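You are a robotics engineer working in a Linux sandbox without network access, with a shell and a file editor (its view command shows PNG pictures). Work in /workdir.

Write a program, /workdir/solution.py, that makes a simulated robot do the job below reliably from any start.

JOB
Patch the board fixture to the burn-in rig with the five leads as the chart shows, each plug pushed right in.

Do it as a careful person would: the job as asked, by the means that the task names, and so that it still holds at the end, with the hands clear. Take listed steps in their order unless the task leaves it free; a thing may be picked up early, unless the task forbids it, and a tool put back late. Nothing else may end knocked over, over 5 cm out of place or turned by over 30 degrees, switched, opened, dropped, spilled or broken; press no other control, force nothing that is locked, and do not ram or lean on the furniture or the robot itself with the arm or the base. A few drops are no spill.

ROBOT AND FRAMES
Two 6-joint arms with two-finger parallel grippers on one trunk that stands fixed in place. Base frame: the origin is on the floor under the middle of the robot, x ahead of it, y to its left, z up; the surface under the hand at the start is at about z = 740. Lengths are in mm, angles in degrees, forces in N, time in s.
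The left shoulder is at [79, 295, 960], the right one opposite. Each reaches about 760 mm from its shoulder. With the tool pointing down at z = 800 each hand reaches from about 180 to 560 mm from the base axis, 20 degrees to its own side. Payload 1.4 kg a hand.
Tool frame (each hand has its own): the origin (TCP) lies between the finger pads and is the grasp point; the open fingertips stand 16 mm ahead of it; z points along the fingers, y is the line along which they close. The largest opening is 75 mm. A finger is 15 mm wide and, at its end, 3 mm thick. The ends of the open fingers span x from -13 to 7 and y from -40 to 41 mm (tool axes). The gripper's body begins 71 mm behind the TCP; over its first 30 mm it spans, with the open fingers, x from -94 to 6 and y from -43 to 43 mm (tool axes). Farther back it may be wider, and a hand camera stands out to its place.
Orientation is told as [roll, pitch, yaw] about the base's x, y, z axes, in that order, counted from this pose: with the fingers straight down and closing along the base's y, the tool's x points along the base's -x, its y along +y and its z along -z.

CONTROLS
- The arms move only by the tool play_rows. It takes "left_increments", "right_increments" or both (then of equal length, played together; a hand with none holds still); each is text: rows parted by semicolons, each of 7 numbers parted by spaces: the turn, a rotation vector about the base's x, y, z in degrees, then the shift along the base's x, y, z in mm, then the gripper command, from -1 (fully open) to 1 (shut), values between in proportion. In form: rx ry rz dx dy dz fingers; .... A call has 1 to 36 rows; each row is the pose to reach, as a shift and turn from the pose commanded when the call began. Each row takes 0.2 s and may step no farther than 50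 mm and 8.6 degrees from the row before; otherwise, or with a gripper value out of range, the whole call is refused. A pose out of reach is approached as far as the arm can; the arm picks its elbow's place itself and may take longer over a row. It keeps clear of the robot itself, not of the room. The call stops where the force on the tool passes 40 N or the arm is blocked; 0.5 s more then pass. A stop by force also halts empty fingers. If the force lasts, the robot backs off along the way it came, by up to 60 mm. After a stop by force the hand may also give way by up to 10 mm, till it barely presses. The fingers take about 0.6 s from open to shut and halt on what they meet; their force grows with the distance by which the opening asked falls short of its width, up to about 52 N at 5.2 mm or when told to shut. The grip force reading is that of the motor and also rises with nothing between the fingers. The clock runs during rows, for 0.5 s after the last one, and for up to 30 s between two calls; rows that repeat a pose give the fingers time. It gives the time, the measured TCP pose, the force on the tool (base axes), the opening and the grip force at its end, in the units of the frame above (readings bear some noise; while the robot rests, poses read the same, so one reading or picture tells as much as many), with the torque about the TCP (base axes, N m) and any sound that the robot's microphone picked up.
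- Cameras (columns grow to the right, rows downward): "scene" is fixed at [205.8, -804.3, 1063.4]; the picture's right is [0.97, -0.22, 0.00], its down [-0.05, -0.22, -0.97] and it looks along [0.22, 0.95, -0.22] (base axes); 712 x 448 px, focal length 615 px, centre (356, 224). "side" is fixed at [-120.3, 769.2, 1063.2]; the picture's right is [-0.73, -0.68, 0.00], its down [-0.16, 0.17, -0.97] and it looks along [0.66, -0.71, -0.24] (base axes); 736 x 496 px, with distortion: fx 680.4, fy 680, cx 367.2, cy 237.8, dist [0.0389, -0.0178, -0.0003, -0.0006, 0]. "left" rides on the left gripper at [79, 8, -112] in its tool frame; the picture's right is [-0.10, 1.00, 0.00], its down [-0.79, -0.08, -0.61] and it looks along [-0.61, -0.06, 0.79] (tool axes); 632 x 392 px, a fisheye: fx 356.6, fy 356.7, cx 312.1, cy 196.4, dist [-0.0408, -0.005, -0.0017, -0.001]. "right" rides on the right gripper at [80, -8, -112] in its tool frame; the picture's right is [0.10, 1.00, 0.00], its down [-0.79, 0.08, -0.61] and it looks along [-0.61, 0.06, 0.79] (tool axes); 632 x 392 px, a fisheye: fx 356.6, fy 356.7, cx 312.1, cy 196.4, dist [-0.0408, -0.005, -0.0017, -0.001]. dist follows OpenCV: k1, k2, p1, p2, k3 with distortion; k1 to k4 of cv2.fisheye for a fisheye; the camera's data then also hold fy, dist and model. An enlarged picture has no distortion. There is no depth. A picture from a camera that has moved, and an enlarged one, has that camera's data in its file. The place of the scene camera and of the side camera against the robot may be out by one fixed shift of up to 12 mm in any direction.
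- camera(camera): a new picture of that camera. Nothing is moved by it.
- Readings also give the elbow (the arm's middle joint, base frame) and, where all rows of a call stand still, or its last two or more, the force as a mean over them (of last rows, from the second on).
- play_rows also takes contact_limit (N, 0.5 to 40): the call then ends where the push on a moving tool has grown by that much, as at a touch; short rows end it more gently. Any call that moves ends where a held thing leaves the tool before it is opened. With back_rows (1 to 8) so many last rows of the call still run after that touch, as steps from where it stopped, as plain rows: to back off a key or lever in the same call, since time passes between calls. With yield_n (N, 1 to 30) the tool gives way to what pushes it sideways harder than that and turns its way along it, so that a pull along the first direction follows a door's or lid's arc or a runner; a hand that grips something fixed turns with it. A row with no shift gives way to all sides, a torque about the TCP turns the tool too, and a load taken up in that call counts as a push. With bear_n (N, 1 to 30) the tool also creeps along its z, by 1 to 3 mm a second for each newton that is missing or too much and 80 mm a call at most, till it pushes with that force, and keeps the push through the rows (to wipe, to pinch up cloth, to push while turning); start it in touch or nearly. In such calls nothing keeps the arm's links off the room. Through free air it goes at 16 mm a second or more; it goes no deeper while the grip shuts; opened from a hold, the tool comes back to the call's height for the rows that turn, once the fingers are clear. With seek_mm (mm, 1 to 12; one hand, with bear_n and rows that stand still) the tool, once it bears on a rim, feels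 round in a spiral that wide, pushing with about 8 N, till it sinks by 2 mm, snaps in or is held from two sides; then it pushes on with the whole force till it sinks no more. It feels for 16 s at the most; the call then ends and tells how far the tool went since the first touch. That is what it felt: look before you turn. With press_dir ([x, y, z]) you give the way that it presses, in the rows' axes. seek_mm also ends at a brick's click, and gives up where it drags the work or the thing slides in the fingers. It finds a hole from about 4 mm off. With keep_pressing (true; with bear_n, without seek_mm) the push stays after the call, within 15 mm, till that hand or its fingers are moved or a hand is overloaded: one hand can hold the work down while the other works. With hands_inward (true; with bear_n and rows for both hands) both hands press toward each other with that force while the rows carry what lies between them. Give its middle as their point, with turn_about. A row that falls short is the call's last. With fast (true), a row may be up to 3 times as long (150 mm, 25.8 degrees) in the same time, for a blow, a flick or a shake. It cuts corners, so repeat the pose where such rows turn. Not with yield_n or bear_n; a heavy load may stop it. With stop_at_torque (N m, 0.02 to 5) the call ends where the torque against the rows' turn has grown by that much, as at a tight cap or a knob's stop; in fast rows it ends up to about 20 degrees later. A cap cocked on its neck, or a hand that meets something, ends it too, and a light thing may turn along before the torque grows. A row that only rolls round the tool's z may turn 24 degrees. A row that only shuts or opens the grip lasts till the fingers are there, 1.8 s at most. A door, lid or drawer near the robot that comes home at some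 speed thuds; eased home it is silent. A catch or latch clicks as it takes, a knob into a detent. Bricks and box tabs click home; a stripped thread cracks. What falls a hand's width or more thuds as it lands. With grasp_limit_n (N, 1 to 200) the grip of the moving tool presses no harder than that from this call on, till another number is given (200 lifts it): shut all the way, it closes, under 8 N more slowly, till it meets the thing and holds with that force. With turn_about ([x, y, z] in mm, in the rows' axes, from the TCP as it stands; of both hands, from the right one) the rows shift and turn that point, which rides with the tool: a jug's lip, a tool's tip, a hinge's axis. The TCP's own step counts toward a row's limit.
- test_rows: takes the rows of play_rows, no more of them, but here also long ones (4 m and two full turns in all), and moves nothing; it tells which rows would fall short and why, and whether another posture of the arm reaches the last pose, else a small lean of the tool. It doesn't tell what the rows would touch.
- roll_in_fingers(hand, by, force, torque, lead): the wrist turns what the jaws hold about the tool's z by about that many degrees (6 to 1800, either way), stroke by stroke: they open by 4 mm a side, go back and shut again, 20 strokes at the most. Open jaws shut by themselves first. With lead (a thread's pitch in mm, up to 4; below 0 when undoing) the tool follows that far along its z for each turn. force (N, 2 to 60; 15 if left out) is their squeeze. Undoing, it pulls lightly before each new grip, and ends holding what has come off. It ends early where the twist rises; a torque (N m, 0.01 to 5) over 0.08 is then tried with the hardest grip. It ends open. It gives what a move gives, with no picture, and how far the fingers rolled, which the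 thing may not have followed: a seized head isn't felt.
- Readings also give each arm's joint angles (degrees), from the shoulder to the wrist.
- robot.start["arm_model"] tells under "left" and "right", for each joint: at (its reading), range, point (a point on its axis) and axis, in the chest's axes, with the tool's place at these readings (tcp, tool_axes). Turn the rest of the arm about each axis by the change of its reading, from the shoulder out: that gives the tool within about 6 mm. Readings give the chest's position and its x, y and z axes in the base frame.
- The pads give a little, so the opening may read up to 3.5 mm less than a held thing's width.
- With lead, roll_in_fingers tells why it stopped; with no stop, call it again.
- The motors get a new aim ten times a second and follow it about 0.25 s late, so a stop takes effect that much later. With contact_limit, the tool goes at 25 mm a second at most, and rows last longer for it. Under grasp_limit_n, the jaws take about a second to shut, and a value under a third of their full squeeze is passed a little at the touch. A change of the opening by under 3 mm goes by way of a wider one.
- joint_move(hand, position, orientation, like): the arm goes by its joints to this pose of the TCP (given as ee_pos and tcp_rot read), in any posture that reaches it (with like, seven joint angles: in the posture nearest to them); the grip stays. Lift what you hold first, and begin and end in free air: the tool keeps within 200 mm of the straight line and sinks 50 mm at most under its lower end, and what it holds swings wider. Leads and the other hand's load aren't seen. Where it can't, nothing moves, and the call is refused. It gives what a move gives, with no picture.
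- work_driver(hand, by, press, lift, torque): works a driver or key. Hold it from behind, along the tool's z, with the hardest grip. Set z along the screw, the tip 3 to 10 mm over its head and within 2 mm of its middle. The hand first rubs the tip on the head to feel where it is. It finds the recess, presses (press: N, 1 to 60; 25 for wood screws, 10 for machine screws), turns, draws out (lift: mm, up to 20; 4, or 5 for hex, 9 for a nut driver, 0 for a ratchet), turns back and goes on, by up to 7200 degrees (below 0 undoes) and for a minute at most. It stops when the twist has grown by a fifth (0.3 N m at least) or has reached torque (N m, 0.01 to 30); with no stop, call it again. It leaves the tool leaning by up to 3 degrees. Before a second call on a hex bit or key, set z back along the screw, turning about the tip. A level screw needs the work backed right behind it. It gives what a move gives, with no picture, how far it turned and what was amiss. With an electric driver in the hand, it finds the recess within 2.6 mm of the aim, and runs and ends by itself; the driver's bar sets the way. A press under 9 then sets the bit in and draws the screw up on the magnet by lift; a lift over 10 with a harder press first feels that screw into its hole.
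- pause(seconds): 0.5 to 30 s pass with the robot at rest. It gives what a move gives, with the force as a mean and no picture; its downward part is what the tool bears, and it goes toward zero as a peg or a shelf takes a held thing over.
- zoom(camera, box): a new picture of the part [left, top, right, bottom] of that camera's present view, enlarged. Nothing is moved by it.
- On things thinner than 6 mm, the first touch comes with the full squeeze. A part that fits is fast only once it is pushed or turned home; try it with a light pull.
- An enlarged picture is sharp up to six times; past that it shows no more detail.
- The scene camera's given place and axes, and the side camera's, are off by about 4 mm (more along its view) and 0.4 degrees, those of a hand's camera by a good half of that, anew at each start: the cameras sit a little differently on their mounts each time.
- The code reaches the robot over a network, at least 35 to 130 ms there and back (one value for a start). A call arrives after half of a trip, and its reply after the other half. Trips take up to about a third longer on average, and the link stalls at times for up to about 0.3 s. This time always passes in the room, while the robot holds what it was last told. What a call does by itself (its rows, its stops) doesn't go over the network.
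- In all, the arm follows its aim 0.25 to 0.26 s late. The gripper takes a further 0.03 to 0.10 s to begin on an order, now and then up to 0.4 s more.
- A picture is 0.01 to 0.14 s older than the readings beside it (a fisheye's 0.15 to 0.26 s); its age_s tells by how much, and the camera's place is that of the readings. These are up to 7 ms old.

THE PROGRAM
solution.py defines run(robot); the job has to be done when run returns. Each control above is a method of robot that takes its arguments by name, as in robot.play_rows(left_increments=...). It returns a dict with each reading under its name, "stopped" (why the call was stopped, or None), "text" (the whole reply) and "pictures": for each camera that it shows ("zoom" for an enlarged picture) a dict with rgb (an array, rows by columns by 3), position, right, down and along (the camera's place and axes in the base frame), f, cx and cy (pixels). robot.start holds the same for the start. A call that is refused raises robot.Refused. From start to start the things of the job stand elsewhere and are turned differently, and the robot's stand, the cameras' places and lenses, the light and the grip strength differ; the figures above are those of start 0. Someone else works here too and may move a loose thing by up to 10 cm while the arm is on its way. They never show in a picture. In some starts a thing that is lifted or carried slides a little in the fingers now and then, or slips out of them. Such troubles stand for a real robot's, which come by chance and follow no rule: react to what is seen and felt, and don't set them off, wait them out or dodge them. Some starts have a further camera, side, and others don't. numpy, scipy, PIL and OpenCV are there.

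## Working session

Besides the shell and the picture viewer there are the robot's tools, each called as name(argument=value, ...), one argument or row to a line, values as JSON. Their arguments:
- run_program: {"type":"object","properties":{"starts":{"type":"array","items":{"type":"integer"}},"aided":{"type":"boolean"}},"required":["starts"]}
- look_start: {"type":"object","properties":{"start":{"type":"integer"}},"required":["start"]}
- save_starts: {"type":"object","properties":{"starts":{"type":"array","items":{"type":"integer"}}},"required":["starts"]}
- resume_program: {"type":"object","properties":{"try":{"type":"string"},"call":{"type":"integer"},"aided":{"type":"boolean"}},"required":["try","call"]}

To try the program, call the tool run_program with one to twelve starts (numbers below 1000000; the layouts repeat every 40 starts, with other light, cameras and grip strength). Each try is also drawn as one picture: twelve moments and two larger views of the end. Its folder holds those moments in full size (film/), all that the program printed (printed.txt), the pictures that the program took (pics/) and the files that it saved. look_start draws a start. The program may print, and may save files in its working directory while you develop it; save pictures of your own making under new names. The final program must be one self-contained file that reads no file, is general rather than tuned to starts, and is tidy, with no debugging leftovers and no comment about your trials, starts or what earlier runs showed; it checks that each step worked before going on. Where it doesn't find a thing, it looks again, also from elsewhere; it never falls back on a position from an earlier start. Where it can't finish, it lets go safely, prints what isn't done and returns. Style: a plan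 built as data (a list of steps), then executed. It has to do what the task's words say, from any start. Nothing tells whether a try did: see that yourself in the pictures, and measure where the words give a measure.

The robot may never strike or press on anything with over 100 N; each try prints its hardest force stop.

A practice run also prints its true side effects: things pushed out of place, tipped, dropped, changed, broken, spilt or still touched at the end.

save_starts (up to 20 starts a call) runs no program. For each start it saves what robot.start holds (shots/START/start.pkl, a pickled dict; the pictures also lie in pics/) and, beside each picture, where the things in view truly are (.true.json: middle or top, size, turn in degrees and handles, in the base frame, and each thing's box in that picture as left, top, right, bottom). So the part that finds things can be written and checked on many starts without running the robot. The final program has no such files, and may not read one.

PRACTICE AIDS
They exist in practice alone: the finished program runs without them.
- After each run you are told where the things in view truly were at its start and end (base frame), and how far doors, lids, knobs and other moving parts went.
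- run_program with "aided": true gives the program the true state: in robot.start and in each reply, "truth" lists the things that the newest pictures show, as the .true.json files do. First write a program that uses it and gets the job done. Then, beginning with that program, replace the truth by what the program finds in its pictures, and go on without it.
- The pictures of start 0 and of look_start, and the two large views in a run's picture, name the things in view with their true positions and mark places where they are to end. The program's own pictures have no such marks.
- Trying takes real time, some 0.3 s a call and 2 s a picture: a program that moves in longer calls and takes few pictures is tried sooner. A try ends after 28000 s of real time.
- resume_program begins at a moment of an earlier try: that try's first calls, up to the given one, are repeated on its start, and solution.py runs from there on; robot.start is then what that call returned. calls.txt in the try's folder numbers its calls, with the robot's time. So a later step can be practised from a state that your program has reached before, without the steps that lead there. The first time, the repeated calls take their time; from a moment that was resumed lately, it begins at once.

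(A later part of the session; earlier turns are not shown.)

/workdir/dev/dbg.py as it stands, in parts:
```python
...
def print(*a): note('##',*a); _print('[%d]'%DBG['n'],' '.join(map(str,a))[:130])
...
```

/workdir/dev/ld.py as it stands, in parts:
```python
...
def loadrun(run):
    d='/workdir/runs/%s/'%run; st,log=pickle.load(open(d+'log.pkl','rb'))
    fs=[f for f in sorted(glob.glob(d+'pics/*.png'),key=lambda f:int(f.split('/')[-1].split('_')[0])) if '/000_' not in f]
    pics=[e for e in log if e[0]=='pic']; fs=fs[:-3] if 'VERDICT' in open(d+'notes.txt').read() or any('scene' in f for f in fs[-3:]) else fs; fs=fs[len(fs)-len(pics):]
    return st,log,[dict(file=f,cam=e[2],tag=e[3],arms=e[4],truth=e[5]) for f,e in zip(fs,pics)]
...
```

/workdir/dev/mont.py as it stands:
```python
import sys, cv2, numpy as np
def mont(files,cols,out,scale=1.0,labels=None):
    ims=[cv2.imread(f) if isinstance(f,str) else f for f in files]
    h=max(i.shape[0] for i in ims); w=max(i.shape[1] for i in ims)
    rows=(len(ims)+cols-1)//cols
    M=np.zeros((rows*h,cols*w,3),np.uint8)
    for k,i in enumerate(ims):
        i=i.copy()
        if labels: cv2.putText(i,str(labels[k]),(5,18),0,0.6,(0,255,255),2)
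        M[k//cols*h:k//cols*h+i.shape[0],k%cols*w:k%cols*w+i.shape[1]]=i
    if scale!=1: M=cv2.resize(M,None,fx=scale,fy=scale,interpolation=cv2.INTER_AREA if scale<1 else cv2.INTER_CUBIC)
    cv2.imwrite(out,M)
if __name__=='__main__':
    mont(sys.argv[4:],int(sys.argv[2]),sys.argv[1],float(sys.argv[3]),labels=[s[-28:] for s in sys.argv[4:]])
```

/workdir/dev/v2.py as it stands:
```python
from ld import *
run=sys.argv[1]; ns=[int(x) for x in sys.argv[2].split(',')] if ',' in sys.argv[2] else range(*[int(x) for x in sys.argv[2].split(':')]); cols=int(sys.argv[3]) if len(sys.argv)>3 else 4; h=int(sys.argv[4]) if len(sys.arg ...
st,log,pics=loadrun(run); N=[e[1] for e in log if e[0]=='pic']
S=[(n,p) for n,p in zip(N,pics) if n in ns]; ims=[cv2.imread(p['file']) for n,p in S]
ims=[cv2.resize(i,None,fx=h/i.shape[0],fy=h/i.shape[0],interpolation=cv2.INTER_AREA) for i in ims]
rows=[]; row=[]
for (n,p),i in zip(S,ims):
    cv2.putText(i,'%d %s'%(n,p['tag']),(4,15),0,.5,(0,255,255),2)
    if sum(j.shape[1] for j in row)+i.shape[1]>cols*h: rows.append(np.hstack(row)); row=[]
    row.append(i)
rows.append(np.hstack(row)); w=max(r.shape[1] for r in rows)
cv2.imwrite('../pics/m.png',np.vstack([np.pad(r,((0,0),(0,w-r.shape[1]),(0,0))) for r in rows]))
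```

```bash
cd /workdir; cat src/e_plug.py src/g_search.py; cat dev/dbg.py
```

```text
# ---------------------------------------------------------------- plugs

class Plug:
    """The outline of a plug; origin in its middle, z toward the tip, x and y across its flats."""

    TIP, FRONT, REAR, END = 26.0, 12.0, -16.0, -26.0
    HALF, ROUND, PIN, POINT, COLLAR, TAIL = 6.0, 2.0, 1.72, 1.05, 4.22, 2.76
    # The part that each point of the outline belongs to.
    PARTS = np.array(["pin"] * 20 + ["relief"] * 16 + (["fore"] * 4 + ["aft"] * 8) * 2 + ["front"] * 8
                     + ["rear"] * 4 + ["tip"] * 5 + ["end"] * 2)
    # What the fingers leave in sight of their own camera and of the other hand's, and what a socket does.
    ENDS, FORE = ["pin", "relief", "front", "rear", "tip", "end"], ["pin", "tip", "front", "fore"]
    IN_SOCKET = ["relief", "front", "rear", "end"]
    ABOVE_PANEL = IN_SOCKET + ["fore", "aft"]

    @classmethod
    def outline(cls, view, pose):
        """Pixels and outward normals of the silhouette, with the plug at pose in the camera."""
        eye, inner = pose.into(np.zeros(3)), cls.HALF - cls.ROUND
        toward = unit(eye * [1, 1, 0])
        aside = np.cross(UP, toward)
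        points, normals = [], []
        for heights, radii in ((np.linspace(cls.FRONT + 2, cls.TIP - 2.5, 10), np.full(10, cls.PIN)),
                               (np.linspace(cls.REAR - 1, cls.END + 1, 8),
                                np.linspace(cls.COLLAR, cls.TAIL, 10)[1:-1])):
            for side in (aside, -aside):
                points.append(np.outer(heights, UP) + np.outer(radii, side))
                normals.append(np.tile(side, (len(heights), 1)))
        for side in (aside, -aside):
            corner = inner * np.tanh(40 * side) + cls.ROUND * side
            points.append(np.outer(np.linspace(cls.FRONT - 2.2, cls.REAR + 2.2, 12), UP) + corner)
            normals.append(np.tile(side, (12, 1)))
        rims = ((cls.FRONT, 1, [-4, -3.4, -2.8, -2.2, 2.2, 2.8, 3.4, 4], inner, cls.ROUND),
                (cls.REAR, -1, [-4.2, -3.8, 3.8, 4.2], inner, cls.ROUND),
                (cls.TIP, 1, [-0.6, -0.3, 0, 0.3, 0.6], cls.POINT, 0), (cls.END, -1, [-2.2, 2.2], 1.5, 0))
        for height, sign, across, half, radius in rims:
            normal = sign * unit(np.cross(eye - height * UP, aside))
            way, offsets = np.sign(normal @ toward) * toward, np.outer(across, aside)
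            depth = np.full(len(across), half)
            if radius:
                depth = np.clip(((half + 0.3 - offsets * np.sign(way)) / (np.abs(way) + 1e-6)).min(1), 0, 9) - 0.3
            points.append((height - sign * radius) * UP + radius * normal + offsets + np.outer(depth, way))
            normals.append(np.tile(normal, (len(across), 1)))
        points, normals = np.vstack(points), np.vstack(normals)
        pixels = view.pixels(pose.out(points))
        return pixels, unit(view.pixels(pose.out(points + 0.1 * normals)) - pixels)


def plug_axes(pin, across):
    """Axes of a plug with this direction of its pin and a flat facing about across."""
    pin = unit(pin)
    across = unit(across - (across @ pin) * pin)
    return np.c_[np.cross(across, pin), across, pin]


def seen_axis(rough, sights):
    """A plug's rough direction, corrected by sights (its pose, the camera's place), which tell it across the view."""
    normals = unit([np.cross(pose.p - eye, pose.R[:, 2]) for pose, eye in sights])
    return unit(np.linalg.solve(np.eye(3) + 100 * normals.T @ normals, rough))


def seen_middle(sights):
    """The point where the lines of sight to a plug meet."""
    weights = [np.eye(3) - 0.97 * np.outer(*[unit(pose.p - eye)] * 2) for pose, eye in sights]
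    return np.linalg.solve(sum(weights), sum(weight @ pose.p for weight, (pose, _) in zip(weights, sights)))


def agree(*sights):
    """Whether two sights of a plug show the same thing."""
    middle = seen_middle(sights)
    return all(norm(np.cross(middle - eye, unit(pose.p - eye))) < 6 and norm(middle - pose.p) < 35
               for pose, eye in sights)


def fit_plug(view, pose, spread, parts=None):
    """Fits a plug's pose in the camera to the picture; spread is in mm and degrees in its own axes.

    Gives the pose and the share of the outline that was found.
    """
    usable = np.isin(Plug.PARTS, parts) if parts else np.ones(len(Plug.PARTS), bool)
    per_mm = view.focal[0] / pose.p[2]

    def outline(x):
        return Plug.outline(view, pose @ Pose(x[:3], rot(x[3:])))

    x, _, found = fit_outline(view, outline, np.zeros(len(usable)), np.zeros(6), spread,
                              np.maximum(np.array([1.5, 1.0, 0.7, 0.5, 0.3]) * per_mm, 1.5), usable=usable)
    return pose @ Pose(x[:3], rot(x[3:])), found[usable].mean()


def match_plug(view, poses, reach, parts=None, keep=3):
    """Slides plugs at these poses in the camera over the picture, by up to reach mm.

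    Gives the best matches as (score, pose); the score tells how well the edges' directions agree.
    """
    usable = np.isin(Plug.PARTS, parts) if parts else np.ones(len(Plug.PARTS), bool)
    scale = min(1.0, 2.5 * np.mean([pose.p[2] for pose in poses]) / view.focal[0])
    small = cv2.resize(view.smooth(0.6 / scale), None, fx=scale, fy=scale, interpolation=cv2.INTER_AREA)
    down, right = np.gradient(np.log(small + 20), axis=(0, 1))
    field = ((right + 1j * down) ** 2).mean(-1)
    span = int(reach * scale * view.focal[0] / poses[0].p[2]) + 1
    field, matches = np.pad(field / (np.abs(field) + 0.008 ** 2), 2 * span), []
    agreement = [np.float32((field * np.exp(-2j * np.pi * k / 24)).real) for k in range(24)]
    for pose in poses:
        pixels, normals = (part[usable] for part in Plug.outline(view, pose))
        corners = np.floor(pixels * scale).astype(int) + span
        score = np.zeros((2 * span + 1, 2 * span + 1), np.float32)
        for (column, row), k in zip(corners, np.round(np.angle(normals @ [1, 1j]) * 24 / np.pi).astype(int) % 24):
            patch = agreement[k][max(row, 0):, max(column, 0):][:len(score), :len(score)]
            if min(row, column) >= 0 and patch.shape == score.shape:
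                score += patch
        score = cv2.GaussianBlur(score, (0, 0), 0.8) / usable.sum()
        shift = (np.array(np.unravel_index(score.argmax(), score.shape))[::-1] - span) / scale
        ray, before = view.rays(view.pixels(pose.p) + shift), unit(pose.p)
        matches.append((score.max(), Pose(ray * norm(pose.p), rot(np.degrees(np.cross(before, ray))) @ pose.R)))
    return sorted(matches, key=lambda match: -match[0])[:keep]


def best_fit(view, poses, reach, spread, parts=None):
    """The best of the matches after fitting: its pose in the camera, the share found and its score."""
    return max(((*fit_plug(view, pose, spread, parts), score) for score, pose in match_plug(view, poses, reach, parts)),
               key=lambda fit: fit[1] + fit[2])


# ---------------------------------------------------------------- finding plugs that lie about

# How each colour stands out, as weights of the logarithms of red, green and blue.
TINTS = {"red": (1, -1, 0), "yellow": (0.5, 0.3, -0.8), "blue": (-0.3, -0.9, 1.2),
         "white": (0.5, 0.2, 0.3), "black": (-0.2, -0.5, -0.3)}


def lying(point, yaw):
    return Pose(point, plug_axes(level(yaw), UP))


def plug_colour(view, pose):
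    """The colour of a lying plug at this pose in the camera."""
    image, ring = view.smooth(0.6), circle(24)[:, [0, 2, 1]] * [22, 0, 36]
    body, ground = (sample(image, view.pixels(pose.out(p))) for p in (np.outer(np.linspace(-12, 8, 9), UP), ring))
    return colour_name(np.median(body, axis=0), np.median(ground.max(1)))


def plug_blobs(view, colour, bench, near, count=12):
    """Spots of a plug's size and colour as (pixel, yaw)."""
    step = 2.0
    image, visible, points = view.flattened(Pose((TABLE + 10) * UP), np.arange(150, 820, step),
                                            np.arange(-540, 540, step))
    centre, radius = (view.pose.p, 620) if near is None else (near, 150)
    visible &= np.linalg.norm(points - centre, axis=-1) < radius
    for share in (0, 0.15, 0.3):
        visible &= ~bench.in_chart(points + share * (view.pose.p - points))
    tint, scores = np.log(image + 15) @ np.float32(TINTS[colour]), []
    grid = np.stack(np.mgrid[-14:15, -14:15], -1) * step
    for yaw in range(0, 180, 15):
        along, across = grid @ level(yaw)[:2], grid @ level(yaw + 90)[:2]

        def mean(u, v, length, width):
            patch = np.float32((np.abs(along - u) < length / 2) & (np.abs(across - v) < width / 2))
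            return cv2.filter2D(tint, -1, patch / patch.sum())

        body = np.min([mean(u, v, 12, 5) for u in (-6, 6) for v in (-2.5, 2.5)], axis=0)
        flanks = [mean(0, v, 26, 4) for v in (-11, 11)] + [mean(u, 0, 6, 16) for u in (-22, 22)]
        scores.append(body - np.sort(flanks, axis=0)[2:].mean(0))
    score = np.max(scores, axis=0) * ndimage.minimum_filter(visible, 7)
    peaks = np.argwhere((score == ndimage.maximum_filter(score, 11)) & (score > 0.05))
    peaks = sorted(map(tuple, peaks), key=lambda peak: -score[peak])[:count]
    return [(view.project(points[peak]), 15 * np.argmax([s[peak] for s in scores])) for peak in peaks]


def clutter(views, points):
    """The share of the mat round each point that the views don't show to be bare."""
    spots = points[:, None] * [1, 1, 0] + TABLE * UP + np.vstack([r * circle(r) for r in range(8, 44, 4)])
    shares = np.full(spots.shape[:2], 0.2)
    for view in views:
        edges = np.hypot(*np.gradient(np.log(view.smooth(1.2) + 20), axis=(0, 1))).max(-1)
        pixels = view.project(spots)
        shares = np.where(view.shows(pixels), sample(edges, pixels) > 0.03, shares)
    return shares.mean(1)


def plug_guesses(view, colour, bench, near=None):
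    """Likely poses of lying plugs of a colour, the likeliest first."""
    guesses = []
    for pixel, yaw in plug_blobs(view, colour, bench, near):
        point = view.on_height(pixel, bench.height(view.on_height(pixel, FIXTURE_TOP + Plug.HALF)) + Plug.HALF)
        poses = [view.pose.inverse() @ lying(point, yaw + end + turn) for end in (0, 180) for turn in (-10, -5, 0, 5, 10)]
        score, pose = match_plug(view, poses, 6)[0]
        if score > 0.36 and plug_colour(view, pose) == colour:
            guesses.append((score, view.pose @ pose))
    return [pose for _, pose in sorted(guesses, key=lambda guess: -guess[0])]


import pickle,functools,traceback
np.set_printoptions(precision=1,suppress=True,linewidth=200)
LOG=[]; DBG={'tag':None,'truth':None,'n':0}; TXT=[]
def note(*a): TXT.append('%4d '%DBG['n']+' '.join(str(x) for x in a))
_call,_pic=Body.call,Body.picture
def call(s,control,**kw):
    r=_call(s,control,**kw); DBG['n']+=1
    LOG.append(('move',{a.name:a.aim.copy() for a in s.arms},{k:v for k,v in r.items() if k not in('pictures','text')}))
    odd=[(k,r[k]) for k in r if 'reach' in k or 'short' in k or 'heard' in k]
    if r['stopped'] or odd: note('  STOP',r['stopped'],odd)
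    return r
def picture(s,name,box=None):
    r=s.robot.camera(camera=name) if box is None else s.robot.zoom(camera=name,box=box)
    DBG['truth']=r.get('truth'); DBG['n']+=1
    LOG.append(('pic',DBG['n'],name,DBG['tag'],{a.name:dict(q=a.joints.copy(),tool=(a.pose.p,a.pose.R),cam=((a.pose@a.mount).p,(a.pose@a.mount).R),mount=(a.mount.p,a.mount.R),width=a.width,aim=a.aim.copy(),errors=a.errors.copy(),plug=a.plug and (a.plug.p,a.plug.R)) for a in s.arms},r.get('truth')))
    return r['pictures'][name if box is None else 'zoom']
Body.call,Body.picture=call,picture
def desc(H): return H and '%s a%.0f s%.0f r%.0f'%(H.p,np.degrees(np.arctan2(H.R[0,2],H.R[2,2])),np.degrees(H.R[1,2]),(np.degrees(np.arctan2(H.R[1,0],H.R[1,1]))+45)%90-45)
def tnear(p):
    L=[t for t in DBG['truth'] or [] if 'plug' in t['name']]
    if not L: return ''
    t=min(L,key=lambda t:norm(t['centre']-p)); return 'T:%s %s t%s'%(t['name'][:3],np.array(t['centre'])-p,t['tilt'])
def hook(owner,name,after=None,before=None,tag=None):
    f=getattr(owner,name) if owner else globals()[name]
    @functools.wraps(f)
    def g(*a,**k):
        old=DBG['tag']
        if tag: DBG['tag']=tag
        if before: before(*a,**k)
        try: r=f(*a,**k)
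        finally: DBG['tag']=old
        if after: after(r,*a,**k)
        return r
    setattr(owner,name,g) if owner else globals().update({name:g})
hook(None,'best_fit',lambda r,*a,**k:DBG.update(fit='sh%.2f sc%.2f'%r[1:]))
hook(None,'fit_plug',lambda r,*a,**k:DBG.update(ps=r[1]))
hook(None,'track',lambda r,*a,**k:DBG.update(tr=r[0],trm=max(r[0],DBG.get('trm',0))))
hook(Job,'survey',lambda r,j:note('fix',j.bench.fixture.pose.p,'%.1f'%heading(j.bench.fixture.pose.R[:,0]),[j.bench.count(a) for a in j.arms]),tag='survey')
hook(Job,'read',lambda r,j:note('chart',[(l.colour,*l.sockets.values()) for l in j.leads],j.bench.chart.p,'%.0f'%heading(j.bench.chart.R[:,0])),tag='chart')
hook(Job,'plugs_in_sight',tag='search')
hook(Job,'sight_lying',lambda r,j,a,p,c,reach,*x:note(' lying',reach,r and r[0].p,r and '%.0f dip%.0f q%.2f'%(heading(r[0].R[:,2]),np.degrees(r[0].R[2,2]),r[1]),DBG['fit'],tnear((r[0] if r else p).p)),tag='lying')
hook(Job,'choose_grasp',lambda r,*a:r and note(' grasp',r[0].name,r[1].p,r[2]))
hook(Job,'sight_standing',lambda r,j,a,p,reach,*x:note(' standing',reach,r[0].p,r[0].p-p.p,'tilt',np.degrees(np.arcsin(r[0].R[:2,2])),DBG['fit'],tnear(r[0].p)),tag='standing')
hook(Job,'take_standing',before=lambda j,a,p,*l:note(' take yaw %.0f'%heading(-p.R[:,0]),'tilt %.0f az %.0f'%(np.degrees(np.arccos(-p.R[2,2])),heading(p.R[:,2]))))
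hook(Job,'handier_place',lambda r,j,a,p,g:note(' tow',p.p,'%.0f'%heading(p.R[:,2]),'->',r and r.p,r and '%.0f'%heading(r.R[:,2])))
hook(Job,'close_on',lambda r,j,a,p:note(' held',a.name,a.width,desc(a.plug),'from',desc(p),DBG['fit']),tag='held')
hook(Insertion,'measure',lambda r,s,*a,**k:note('  tip',r,'tr%.2f ps%.2f'%(DBG.pop('trm',0),DBG['ps']),desc(s.arm.plug),'F',s.arm.force@s.axes,tnear(s.socket+12*UP)),before=lambda *a,**k:DBG.pop('trm',0),tag='insert')
hook(Insertion,'rake',before=lambda s,side:note(' RAKE',side))
def ckpt(name):
    def before(j,*a):
        if a and len(getattr(a[0],'seated',()))==2: return
        vs,j.views=j.views,[]
        note(name.upper(),*[l.colour for l in a if hasattr(l,'colour')])
        rb,j.body.robot=j.body.robot,None; CK[DBG['n']]=pickle.dumps(j); j.body.robot=rb; DBG['job']=j; j.views=vs
    return before
CK={}
import sys,types
_m=sys.modules['ckmod']=types.ModuleType('ckmod')
for _c in (Job,Lead,Body,Arm,Bench,Panel,Pose,View): _c.__module__='ckmod'; setattr(_m,_c.__name__,_c)
for n in ('survey','fetch','share','connect_rig','connect_fixture','recover','unplug','hang'): hook(Job,n,before=ckpt(n))
_print=print
def print(*a): note('##',*a); _print('[%d]'%DBG['n'],' '.join(map(str,a))[:130])
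_run=run
RESUME=None
class Halt(BaseException): pass
def verdict(robot,j):
    T={}
    for c in ('scene','left','right'):
        for t in robot.camera(camera=c).get('truth') or []:
            if 'plug' in t['name']: T[t['name'],tuple(t['centre'])]=t
    if not T: return
    S=[(e,i,p.socket(i)) for e,p in j.panels.items() for i in range(p.count)]
    C=np.array([k[1] for k in T]); near=lambda c:min(S,key=lambda s:norm((s[2]-c)[:2]))
    off=np.median([near(c)[2]-c for c in C],axis=0); out=[]
    want={'red':(6,4),'black':(4,2),'yellow':(2,3),'blue':(3,0),'white':(0,1)}
    for (n,c),t in sorted(T.items()):
        e,i,p=near(c+off); ok=want[n[:-5]][e=='fixture']==i and norm((p-c-off)[:2])<8 and c[2]<(809.5 if e=='rig' else 784.5) and c[2]>780 and t['tilt']<6
        if not ok: out.append('%s %s%d %s t%d'%(n[:3],e[0],i,np.array(c),t['tilt']))
    print('VERDICT',len(T),'seen;',out or 'OK')
def run(robot):
    global Job
    if RESUME:
        j=pickle.loads(RESUME[1]); j.body.robot=robot; DBG['n']=RESUME[0]; DBG['job']=j; J=Job; Job=lambda r:j
        for a in j.arms: a.read(robot.start)
        j.leads=[l for l in j.leads if l.open_ends()]; j.views=getattr(j,'views',[]); j.bench.fixture.inward,j.bench.rig.inward=1,-1
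        if not hasattr(j,'missed'): j.missed=[]; j.places={arm: (lying([400, arm.side * 320, 746], -90 * arm.side), (SLANT, 0)) for arm in j.arms}
    try: _run(robot); verdict(robot,DBG['job'])
    except Halt: pass
    except Exception: note(traceback.format_exc()); _print(traceback.format_exc()[-600:])
    finally:
        j=DBG['job']; open('notes.txt','w').write('\n'.join(TXT)+'\n'); pickle.dump(CK,open('ck.pkl','wb'))
        pickle.dump(({**robot.start,'extra':[p.pose and (p.pose.p,p.pose.R) for p in j.bench.panels]},LOG),open('log.pkl','wb'))
_cg=Job.check_grip
def _cg2(j,a):
    old=DBG['tag']; DBG['tag']='side'; before=desc(a.plug); _sa=seen_axis; got=[]
    def sa(*x): r=_sa(*x); got.append(heading((a.pose.R.T@r)[::-2])); return r
    globals()['seen_axis']=sa
    try: _cg(j,a)
    finally: globals()['seen_axis']=_sa; DBG['tag']=old; note(' side',a.name,before,'seen',np.array(got),DBG['fit'],'pin',np.degrees((a.pose@a.plug).R[:2,2]),tnear((a.pose@a.plug).p))
Job.check_grip=_cg2
```

```bash
cd /workdir/dev; cat > t1.py <<'E'
from ld import *
st,log,pics=loadrun('044_start49')
n=0
for e in log:
    n+=1
    if 248<=n<=328:
        if e[0]=='move':
            r=e[2]
            print(n,'L',np.array(r['left_ee_pos']).round(),r['left_width'],np.array(r['left_ft_force']).round(),'R',np.array(r['right_ee_pos']).round(),r['right_width'],np.array(r['right_ft_force']).round(),str(r['stopped'])[:70],r.get('heard',''))
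        else:
            print(n,'pic',e[2],e[3],[(t['name'][:3],t['centre'],t['tilt']) for t in e[5] or [] if 'plug' in t['name'] and t['name'][:3] in('blu',)])
E
python t1.py | cut -c1-250 | head -60; python v2.py 044_start49 252:330 6 240
```

```text
248 pic right standing [('blu', [352.0, 58.0, 889.0], 3), ('blu', [357.0, 108.0, 1190.0], 74)]
249 L [ 351.  112. 1189.] 10.8 [ 0.  2. -2.] R [347.  60. 908.] 11.2 [ 0. -0. -0.] None 
250 pic right held [('blu', [353.0, 59.0, 889.0], 2), ('blu', [357.0, 108.0, 1190.0], 74)]
251 L [ 358.   74. 1029.] 10.8 [ 1. -1.  2.] R [ 360.  -97. 1031.] 11.2 [-0.  1. -1.] None 
252 pic right standing [('blu', [366.0, -96.0, 1013.0], 2), ('blu', [366.0, 66.0, 1024.0], 1)]
253 pic left standing [('blu', [366.0, -96.0, 1013.0], 2), ('blu', [367.0, 66.0, 1024.0], 1)]
254 L [348. -15. 854.] 1.9 [1. 0. 1.] R [501. -82. 893.] 10.8 [0. 0. 2.] None 
255 L [318.  -9. 873.] 1.9 [ 2. -1. -1.] R [502. -81. 895.] 10.8 [2. 1. 1.] None 
256 L [267.  14. 960.] 1.9 [ 2. -1. -2.] R [502. -81. 895.] 10.8 [ 0. -0.  2.] None 
257 L [ 255.  297. 1037.] 1.9 [ 17. -25.  -8.] R [428.  42. 942.] 10.8 [-15.  26.   7.] None 
258 L [ 253.  289. 1048.] 1.6 [ 3. -2. -0.] R [418.  51. 954.] 10.8 [-1.  4.  0.] stopped in row 6 (right hand): the arm was blocked; the commanded pose 
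259 L [ 248.  257. 1063.] 0.0 [-0. -1.  0.] R [ 306.  -26. 1036.] 10.8 [-1.  1.  0.] stopped in row 18 (right hand): the force on the tool passed its limit 
260 L [ 236.  307. 1036.] 0.0 [  3. -14.  -0.] R [ 292.   17. 1050.] 10.8 [-5. 12. -3.] None 
261 L [ 231.  310. 1037.] 0.0 [  5. -15.   1.] R [ 292.   20. 1049.] 10.8 [-4. 14. -2.] None 
262 L [ 338.  151. 1039.] 0.0 [  2. -16.   9.] R [ 370. -161. 1187.] 10.8 [ 1. 20. -4.] None 
263 L [ 335.  168. 1013.] 0.0 [ 2. -6.  4.] R [ 361. -124. 1173.] 10.8 [ 0.  6. -3.] None 
264 L [ 333.  163. 1017.] 0.0 [  1. -11.   6.] R [ 378. -116. 1152.] 10.8 [-4. 12. -7.] None 
265 L [308. 188. 989.] 0.0 [  4. -25.  14.] R [ 361.  -96. 1127.] 10.8 [ -3.  25. -14.] None 
266 L [ 292.  204. 1027.] 0.0 [ 2. -4.  3.] R [ 346.  -78. 1118.] 10.8 [-1.  7. -3.] stopped in row 5 (left hand): the arm was blocked; the commanded pose  
267 L [ 300.  200. 1027.] 0.0 [ 1. -4.  1.] R [ 349.  -82. 1115.] 10.8 [ 0.  4. -2.] None 
268 L [336. 145. 983.] 0.0 [ 1. -1.  1.] R [ 362. -204. 1266.] 10.8 [-1.  0. -0.] None 
269 L [336. 146. 982.] 0.0 [ 1. -1.  1.] R [ 355. -108. 1216.] 10.8 [ 1. -3. -2.] None 
270 L [336. 146. 982.] 0.0 [-0. -0.  0.] R [ 404.  -69. 1219.] 10.8 [-1.  0.  1.] None 
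271 L [363.  76. 951.] 30.1 [-3.  1. -1.] R [ 403.  -69. 1221.] 10.8 [-0.  0.  0.] None 
272 L [363.  76. 951.] 30.1 [-3.  1. -0.] R [ 403.  -69. 1221.] 10.8 [1. 0. 1.] None 
273 pic left standing [('blu', [408.0, -59.0, 1209.0], 77), ('blu', [334.0, -74.0, 906.0], 30)]
274 L [281.  40. 942.] 30.1 [ 2. -1.  1.] R [ 404.  -70. 1220.] 10.8 [-1.  1.  1.] None 
275 L [281.  41. 942.] 30.1 [ 2. -1. -0.] R [ 404.  -70. 1219.] 10.8 [-1.  1.  1.] None 
276 pic left standing [('blu', [408.0, -60.0, 1207.0], 77), ('blu', [362.0, -50.0, 902.0], 38)]
277 L [317.  66. 944.] 30.1 [-2.  0. -1.] R [ 404.  -70. 1218.] 10.8 [-1.  1.  0.] None 
278 L [317.  65. 945.] 30.1 [-3.  1. -1.] R [ 404.  -70. 1218.] 10.8 [-1.  0.  1.] None 
279 pic left standing [('blu', [409.0, -60.0, 1206.0], 77), ('blu', [362.0, -50.0, 901.0], 38)]
280 L [278.  26. 943.] 30.1 [-0.  2. -0.] R [ 404.  -70. 1217.] 10.8 [-2. -0.  0.] None 
281 L [316.  -0. 918.] 30.1 [-0.  1. -0.] R [ 404.  -70. 1217.] 10.8 [-0.  2. -0.] None 
282 pic left standing [('blu', [409.0, -61.0, 1205.0], 77), ('blu', [363.0, -50.0, 900.0], 38)]
283 L [339. -12. 902.] 30.1 [-0.  0.  0.] R [ 404.  -70. 1216.] 10.8 [-1.  0.  0.] None 
284 pic left standing [('blu', [409.0, -61.0, 1204.0], 77), ('blu', [363.0, -51.0, 899.0], 38)]
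285 L [359. -31. 897.] 30.1 [ 1. -0.  0.] R [ 405.  -70. 1216.] 10.8 [-0.  1.  0.] None 
286 pic left standing [('blu', [409.0, -61.0, 1204.0], 77), ('blu', [370.0, -55.0, 899.0], 38)]
287 L [358. -31. 897.] 0.0 [ 0. -1.  1.] R [ 405.  -70. 1216.] 10.8 [-2.  1.  0.] None 
288 L [358. -31. 897.] 30.1 [-0. -0.  0.] R [ 405.  -70. 1216.] 10.8 [-1. -0.  0.] None 
289 L [331. -21. 923.] 30.1 [ 1. -2. -1.] R [ 405.  -70. 1216.] 10.8 [ 0.  0. -0.] None 
290 L [304. 239. 952.] 30.1 [ 2. -0.  1.] R [ 405.  -70. 1215.] 10.8 [-0.  0. -0.] None 
291 L [ 231.  369. 1019.] 30.1 [ 1. -0. -2.] R [ 405.  -70. 1215.] 10.8 [-0.  0.  0.] None 
292 L [ 229.  372. 1026.] 30.1 [-0. -0. -0.] R [ 405.  -70. 1214.] 10.8 [ 0. -0. -1.] None 
293 L [ 229.  372. 1026.] 30.1 [ 0.  1. -0.] R [ 411. -264. 1008.] 10.8 [-3. -1. -2.] None 
294 L [ 229.  372. 1026.] 30.1 [-0.  1.  0.] R [ 436. -396.  815.] 10.8 [0. 1. 2.] None 
295 L [ 229.  372. 1026.] 30.1 [0. 0. 1.] R [ 440. -382.  775.] 10.8 [-0. -0.  2.] None 
296 L [ 229.  372. 1026.] 30.1 [-1.  0.  1.] R [ 444. -386.  774.] 10.8 [-0.  0.  1.] None 
297 L [ 229.  372. 1026.] 30.1 [-0. -1.  0.] R [ 444. -386.  774.] 26.0 [ 0. -0.  2.] None 
298 L [ 229.  372. 1026.] 30.1 [-0. -0.  0.] R [ 436. -403.  795.] 26.0 [-0.  0. -2.] None 
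299 L [ 229.  372. 1025.] 30.1 [0. 0. 0.] R [ 447. -445.  902.] 26.0 [ 2. -0. -1.] None 
300 L [ 228.  372. 1025.] 30.1 [ 0. -1.  1.] R [ 240. -371. 1033.] 26.0 [ 0. -2.  1.] None 
301 L [ 380.  158. 1005.] 0.0 [-1.  0. -0.] R [ 240. -371. 1033.] 26.0 [-0. -2.  2.] None 
302 pic left search [('blu', [447.0, -379.0, 748.0], 87), ('blu', [418.0, -101.0, 778.0], 89)]
303 L [ 232.  359. 1034.] 0.0 [ 2. -0.  2.] R [ 382. -144.  998.] 0.0 [-3. -1. -1.] None 
304 pic right search [('blu', [447.0, -379.0, 748.0], 87), ('blu', [418.0, -101.0, 778.0], 89)]
305 pic right lying [('blu', [447.0, -379.0, 748.0], 87), ('blu', [418.0, -101.0, 778.0], 89)]
306 L [ 232.  360. 1033.] 0.0 [ 1. -0.  1.] R [425. -92. 915.] 0.0 [1. 1. 1.] None 
307 pic right search [('blu', [447.0, -379.0, 748.0], 87), ('blu', [418.0, -101.0, 778.0], 89)]
```

View /workdir/pics/m.png

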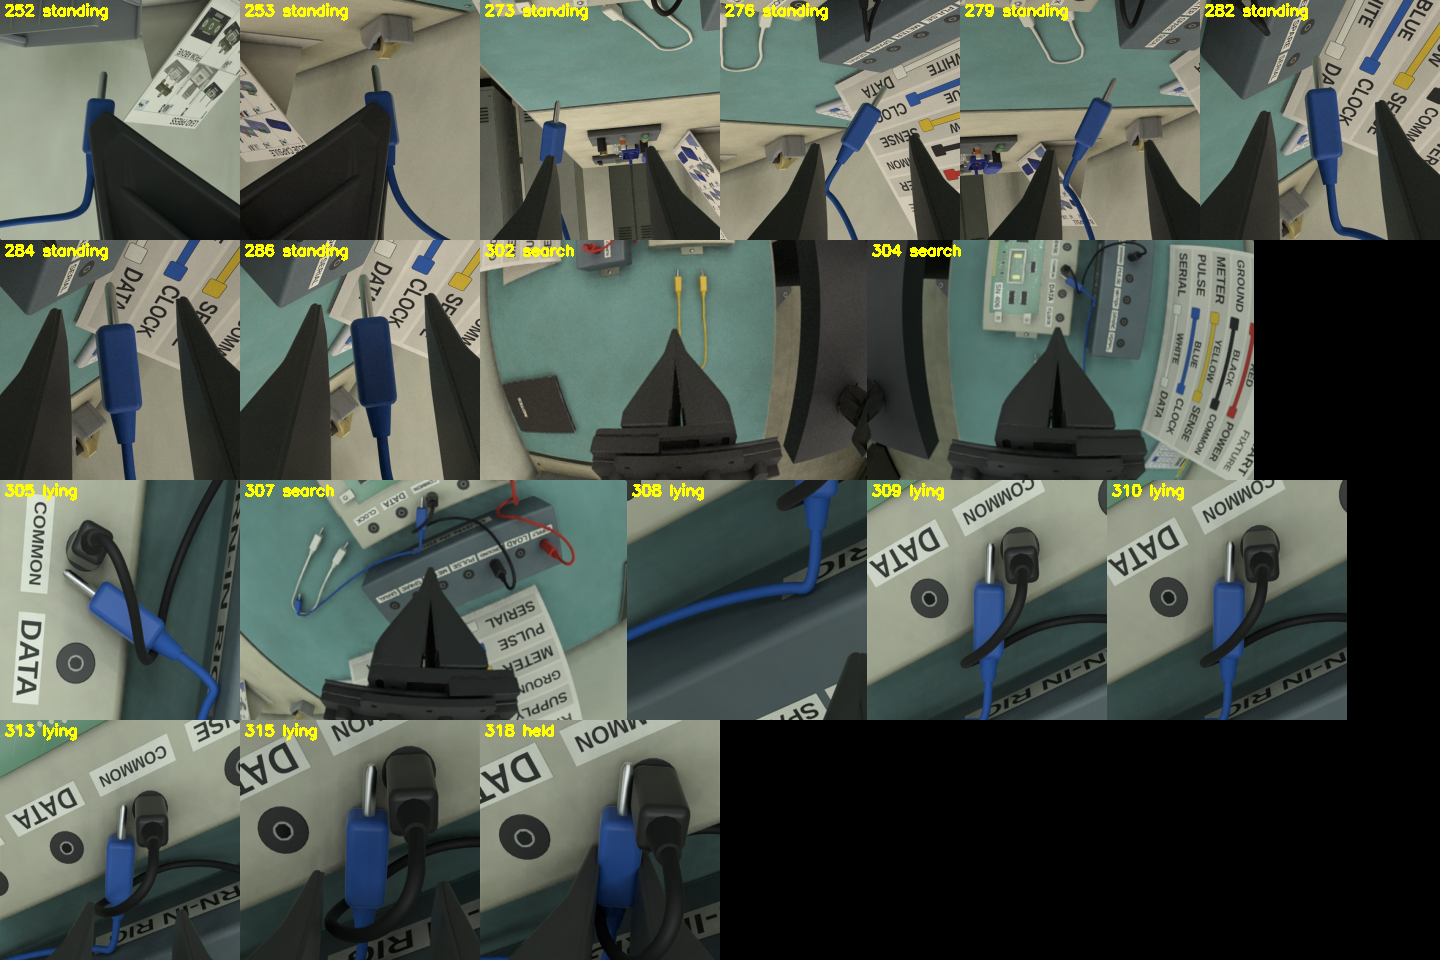

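```bash
cd /workdir; cat src/a_geom.py src/c_board.py
```

```text
import contextlib
import itertools

import cv2
import numpy as np
from scipy import ndimage
from scipy.optimize import least_squares
from scipy.spatial.transform import Rotation

HANDS = ("left", "right")
UP = np.array([0.0, 0.0, 1.0])
TOOL_DOWN = np.diag([-1.0, 1.0, -1.0])


class Trouble(Exception):
    """A step did not work out."""


# ---------------------------------------------------------------- geometry

def rot(vector):
    """Matrix of a rotation vector in degrees."""
    return cv2.Rodrigues(np.radians(np.asarray(vector, float)))[0]


def unrot(matrix):
    return Rotation.from_matrix(matrix).as_rotvec(degrees=True)


def unit(vector):
    vector = np.asarray(vector, float)
    return vector / np.maximum(np.linalg.norm(vector, axis=-1, keepdims=True), 1e-9)


def norm(vector):
    return float(np.linalg.norm(vector))


def wrap(angle):
    return (angle + 180.0) % 360.0 - 180.0


def heading(vector):
    return float(np.degrees(np.arctan2(vector[1], vector[0])))


def level(yaw):
    return rot([0, 0, yaw])[:, 0]


def slanted(yaw, slant):
    """Tool axes with the fingers raised by slant from straight down toward yaw."""
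    return rot([0, 0, yaw]) @ rot([0, -slant, 0]) @ TOOL_DOWN


class Pose:
    """A frame: its origin p and its axes R (as columns) in the parent frame."""

    def __init__(self, p=(0, 0, 0), R=np.eye(3)):
        self.p, self.R = np.array(p, float), np.array(R, float)

    def __matmul__(self, other):
        return Pose(self.p + self.R @ other.p, self.R @ other.R)

    def inverse(self):
        return Pose(-self.R.T @ self.p, self.R.T)

    def out(self, points):
        return np.asarray(points, float) @ self.R.T + self.p

    def into(self, points):
        return (np.asarray(points, float) - self.p) @ self.R

    def moved(self, shift, turn=(0, 0, 0)):
        return Pose(self.p + shift, rot(turn) @ self.R)

    def toward(self, other, share):
        return self.moved(share * (other.p - self.p), share * unrot(other.R @ self.R.T))

    def distance(self, other):
        """The length of the way to another pose, a degree of turn counting as 4.5 mm."""
        return max(norm(other.p - self.p), 4.5 * norm(unrot(other.R @ self.R.T)))


class View:
    """A picture with its lens and the camera's pose."""

    def __init__(self, picture):
        axes = np.array([picture["right"], picture["down"], picture["along"]], float).T
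        self.told = self.pose = Pose(picture["position"], Rotation.from_matrix(axes).as_matrix())
        self.focal = np.array([picture["f"], picture.get("fy", picture["f"])], float)
        self.centre = np.array([picture["cx"], picture["cy"]], float)
        self.dist = np.array(picture["dist"], float) if picture.get("model") == "fisheye" else None
        self.rgb = np.ascontiguousarray(picture["rgb"])
        self.size = np.array(self.rgb.shape[1::-1])
        self.clear = np.ones(self.rgb.shape[:2], np.uint8)      # 0 where the gripper is in the way

    def _bend(self, angle):
        return 1 + sum(k * angle ** (2 * i + 2) for i, k in enumerate(self.dist))

    def pixels(self, local):
        """Pixels of points given in the camera's frame."""
        flat, depth = local[..., :2], local[..., 2:]
        if self.dist is None:
            return flat / np.maximum(depth, 1e-3) * self.focal + self.centre
        radius = np.maximum(np.linalg.norm(flat, axis=-1, keepdims=True), 1e-9)
        angle = np.minimum(np.arctan2(radius, depth), 1.5)
        return flat / radius * angle * self._bend(angle) * self.focal + self.centre

    def project(self, points):
        return self.pixels(self.pose.into(points))

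    def rays(self, pixels):
        """Unit directions of pixels in the camera's frame."""
        flat = (np.asarray(pixels, float) - self.centre) / self.focal
        if self.dist is None:
            return unit(np.concatenate([flat, np.ones_like(flat[..., :1])], -1))
        angle = radius = np.linalg.norm(flat, axis=-1, keepdims=True)
        for _ in range(6):
            angle = radius / self._bend(angle)
        return np.concatenate([unit(flat) * np.sin(angle), np.cos(angle)], -1)

    def on_height(self, pixels, z):
        ray = self.rays(pixels) @ self.pose.R.T
        return self.pose.p + ray * (z - self.pose.p[2]) / np.minimum(ray[..., 2:], -1e-3)

    def inside(self, pixels, margin=2):
        return ((pixels > margin) & (pixels < self.size - margin)).all(-1)

    def shows(self, pixels, margin=2):
        columns, rows = np.moveaxis(np.clip(pixels, 0, self.size - 1).astype(int), -1, 0)
        return self.inside(pixels, margin) & (self.clear[rows, columns] > 0)

    def smooth(self, sigma):
        return cv2.GaussianBlur(self.rgb.astype(np.float32), (0, 0), sigma)

    def flattened(self, plane, rows, columns):
        """The picture as a map of a frame's x-y plane, where it shows that, and the map's points."""
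        grid = np.meshgrid(rows, columns, [0.0], indexing="ij")
        points = plane.out(np.stack(grid, -1)[:, :, 0])
        pixels = self.project(points)
        visible = self.shows(pixels) & (self.pose.into(points)[..., 2] > 20)
        return sample(self.smooth(0.5), pixels), visible, points


def sample(image, pixels):
    """Values of an image at fractional pixels."""
    pixels = np.asarray(pixels, np.float32) - 0.5
    grid = pixels.reshape(-1, pixels.shape[-2], 2)
    values = cv2.remap(image, grid, None, cv2.INTER_LINEAR, borderMode=cv2.BORDER_REPLICATE)
    return values.reshape(pixels.shape[:-1] + image.shape[2:])


# ---------------------------------------------------------------- fitting outlines

def jacobian(function, x, step=0.02):
    base = function(x)
    return base, np.stack([(function(x + step * e) - base) / step for e in np.eye(len(x))], -1)


def edge_strength(image, pixels, normals, signs, offsets):
    """How much of an edge lies at each offset along the normals.

    Sign 1: brighter outward, -1: darker outward, 0: any change of colour, 2: a bright line.
    """
    spots = pixels[:, None] + normals[:, None] * offsets[None, :, None]
    outer, inner = sample(image, spots + normals[:, None]), sample(image, spots - normals[:, None])
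    change, signs = outer - inner, signs[:, None]
    strength = np.where(signs == 0, np.sqrt((change ** 2).mean(-1)), change.mean(-1) * signs)
    if (signs == 2).any():
        line = (2 * sample(image, spots) - outer - inner).mean(-1)
        strength = np.where(signs == 2, line, strength)
    return strength


def fit_outline(view, outline, signs, x, spread, reaches, faint=3.0, usable=True):
    """Draws the parameters of outline(x) -> (pixels, normals) onto the picture's edges.

    Gives the parameters, their covariance and which points found their edge.
    """
    x, first, image = np.array(x, float), np.array(x, float), view.smooth(0.8)
    prior = np.diag(np.asarray(spread, float) ** -2.0)
    for reach in reaches:
        pixels, normals = outline(x)
        offsets = np.arange(-reach - 0.5, reach + 0.6, 0.25)
        strength = edge_strength(image, pixels, normals, signs, offsets)
        rows, inner = np.arange(len(pixels)), strength[:, 1:-1]
        peaks = (inner >= strength[:, :-2]) & (inner > strength[:, 2:])
        worth = np.sqrt(np.maximum(inner, 0)) * peaks * np.exp(-(offsets[1:-1] / reach) ** 2 / 2)
        best = worth.argmax(1) + 1
        before, top, after = (strength[rows, best + k] for k in (-1, 0, 1))
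        found = offsets[best] + 0.125 * (after - before) / np.maximum(2 * top - before - after, 1e-3)
        seen = (worth.max(1) > faint ** 0.5) & view.inside(pixels, reach + 2) & usable
        miss, jac = jacobian(lambda y: ((outline(y)[0] - pixels) * normals).sum(1) - found, x)
        step = np.zeros(len(x))
        for scale in np.geomspace(reach, max(0.35, reach / 8), 8):
            weight = seen / (1 + ((miss + jac @ step) / scale) ** 2) ** 2 / 0.8 ** 2
            information = jac.T @ (jac * weight[:, None]) + prior
            step = -np.linalg.solve(information, jac.T @ (weight * miss) + prior @ (x - first))
        x += step
    return x, np.linalg.inv(information), seen & (np.abs(miss + jac @ step) < 1.0)


def best_shift(view, pixels, normals, signs, reach, stride):
    """The shift in the picture that lays an outline best on edges, and its score."""
    image = np.log(view.smooth(0.7 * stride + 0.3) + 20)
    steps = np.arange(-(reach // stride), reach // stride + 1) * stride
    shifts = np.stack(np.meshgrid(steps, steps), -1).reshape(-1, 2)
    spots, across = pixels[None] + shifts[:, None], normals[None] * stride
    change = sample(image, spots + across) - sample(image, spots - across)
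    strength = np.where(signs == 0, np.abs(change).mean(-1), change.mean(-1) * np.sign(signs))
    score = (np.tanh(strength / 0.12) * view.inside(spots)).mean(1)
    return shifts[score.argmax()], score.max()


def circle(count):
    angles = np.arange(count) * 2 * np.pi / count
    return np.c_[np.cos(angles), np.sin(angles), np.zeros(count)]


# ---------------------------------------------------------------- the two socket panels

PANEL_STEP = 25.0   # the rig's face above the fixture's


class Panel:
    """A row of labelled sockets; origin in the middle one, x away from the labels, z up."""

    DISC, RING, LABEL_AT, LABEL_SIZE = 7.4, 2.6, -18.0, np.array([10.15, 33.1, 0.0])

    def __init__(self, count, pitch, inward):
        self.count, self.pose, self.inward = count, None, inward    # the sign of x toward the other panel
        self.sockets = np.outer(np.arange(count) - count // 2, [0.0, pitch, 0.0])
        points, normals, signs = [circle(20) * self.DISC], [circle(20)], [1] * 20
        for normal, many in zip(circle(4), (8, 4, 8, 4)):
            along = np.outer(np.linspace(-0.4, 0.4, many), np.cross(UP, normal))
            points.append((normal / 2 + along) * self.LABEL_SIZE + [self.LABEL_AT, 0, 0])
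            normals.append(np.tile(normal, (many, 1)))
            signs += [-1] * many
        self.points = (self.sockets[:, None] + np.vstack(points)).reshape(-1, 3)
        self.normals = np.tile(np.vstack(normals), (count, 1))
        self.signs = np.tile(signs, count)
        self.words, self.legibility = [None] * count, np.zeros(count)

    def socket(self, index):
        return self.pose.out(self.sockets[index])

    def note_labels(self, view):
        """Keeps the sharpest picture so far of the word on each label."""
        for k, socket in enumerate(self.sockets):
            label = self.pose @ Pose(socket + [self.LABEL_AT, 0, 0], rot([0, 0, 180]))
            image, visible, points = view.flattened(label, np.arange(-4.2, 4.3, 0.2), np.arange(-15.8, 15.9, 0.2))
            corners = view.project(points[[0, 0, -1], [0, -1, 0]])
            legibility = norm(corners[1] - corners[0]) * norm(corners[2] - corners[0]) * visible.all()
            if legibility > self.legibility[k]:
                grey = image.mean(-1)
                rows, columns = np.nonzero(grey < np.percentile(grey, [3, 90]).mean())
                self.words[k] = grey[max(rows.min() - 3, 0):rows.max() + 4, max(columns.min() - 2, 0):columns.max() + 3]
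                self.legibility[k] = legibility

    def outline(self, view, pose):
        """Pixels and outward normals of discs and labels, with the panel at pose in the camera."""
        pixels = view.pixels(pose.out(self.points))
        along = view.pixels(pose.out(self.points + 0.1 * np.cross(UP, self.normals))) - pixels
        return pixels, unit(along[:, ::-1] * [-1, 1])


def outlines(view, panels, poses):
    return [np.vstack(part) for part in zip(*(p.outline(view, pose) for p, pose in zip(panels, poses)))]


def find_rows(view, z):
    """Rows of evenly spaced dark discs, as lists of pixels from right to left."""
    image, visible, points = view.flattened(Pose(z * UP), np.arange(200, 800), np.arange(-420, 420))
    grey = cv2.GaussianBlur(np.log(image.mean(-1) + 20), (0, 0), 0.8)
    steps = [ndimage.shift(grey, -10.5 * d[:2], order=1) - ndimage.shift(grey, -4.8 * d[:2], order=1)
             for d in circle(12)]
    response = np.sort(steps, 0)[:4].mean(0) * ndimage.minimum_filter(visible, 21)
    response = cv2.GaussianBlur(response, (0, 0), 1.5)
    peaks = (response == ndimage.maximum_filter(response, 15)) & (response > 0.04)
    spots, rows = points[peaks], {}
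    for i, j in itertools.permutations(range(len(spots)), 2):
        step = spots[j] - spots[i]
        if not (27 < norm(step) < 52 and step[1] > abs(step[0])):
            continue
        chain = [i, j]
        for _ in range(2):
            while True:
                gaps = np.linalg.norm(spots - 2 * spots[chain[-1]] + spots[chain[-2]], axis=1)
                if gaps.min() > 4.5:
                    break
                chain.append(gaps.argmin())
            chain.reverse()
        rows[tuple(chain)] = response[peaks][chain].sum()
    return [view.project(spots[list(c)]) for c in sorted(rows, key=rows.get, reverse=True)]


def swung(pose, x, about):
    """A pose shifted by x[:3] and turned by x[3:6] about a point."""
    turn = rot(x[3:6])
    return Pose(turn @ (pose.p - about) + about + x[:3], turn @ pose.R)


def track(view, panels, reach, spread=(8, 8, 8, 2, 2, 2), first=2.0):
    """Corrects the view's pose on the panels; gives the share of their outline that was found."""
    seen_from = [view.pose.inverse() @ panel.pose for panel in panels]
    signs = np.concatenate([panel.signs for panel in panels])
    sockets = np.vstack([p.out(panel.sockets) for p, panel in zip(seen_from, panels)])
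    middle = sockets[np.argsort(np.abs(view.pixels(sockets) - view.size / 2).sum(1))[:3]].mean(0)
    per_mm = view.focal[0] / middle[2]

    def outline(x):
        return outlines(view, panels, [swung(p, x, middle) for p in seen_from])

    pixels, normals = outline(np.zeros(6))
    near = view.shows(pixels, 0)
    if near.sum() < 30:
        return 0.0, None
    stride = max(1.5, 0.5 * per_mm)
    shift = best_shift(view, pixels[near], normals[near], signs[near], reach * per_mm, stride)[0]
    start = np.r_[shift / per_mm, 0, 0, 0, 0]
    reaches = np.maximum(np.geomspace(first, 0.3, 6) * per_mm, 1.5)
    x, cov, found = fit_outline(view, outline, signs, start, spread, reaches,
                                usable=view.shows(outline(start)[0]))
    view.pose = panels[0].pose @ swung(seen_from[0], x, middle).inverse()
    return found.sum() / max(view.shows(outline(x)[0], 4).sum(), 30), (middle + x[:3], cov)


def place_panels(view, panels, poses, rows=()):
    """Fits both panels' poses to a view, first to these rows of discs if any are given.

    Gives the fixture's pose, the rig's place and turn against it, their weights and the share found.
    """
    gap = poses[0].inverse() @ poses[1]
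    start = np.r_[np.zeros(6), gap.p[:2], PANEL_STEP, heading(gap.R[:, 0])]
    spread = np.array([30, 30, 30, 6, 6, 6, 30, 30, 0.3, 5])

    def placed(x):
        fixture = swung(poses[0], x, poses[0].p)
        return fixture, fixture @ Pose(x[6:9], rot([0, 0, x[9]]))

    def misses(x):
        pixels = [view.project(p.out(panel.sockets)) - row for p, panel, row in zip(placed(x), panels, rows)]
        return np.r_[np.vstack(pixels).ravel(), (x - start) / spread]

    def outline(x):
        return outlines(view, panels, [view.pose.inverse() @ p for p in placed(x)])

    x, cov, found = fit_outline(view, outline, np.concatenate([p.signs for p in panels]),
                                least_squares(misses, start).x if rows else start, spread, (3, 2, 1.5, 1.5))
    return placed(x)[0], x[6:], 1 / np.diag(cov)[6:], found.mean()
```

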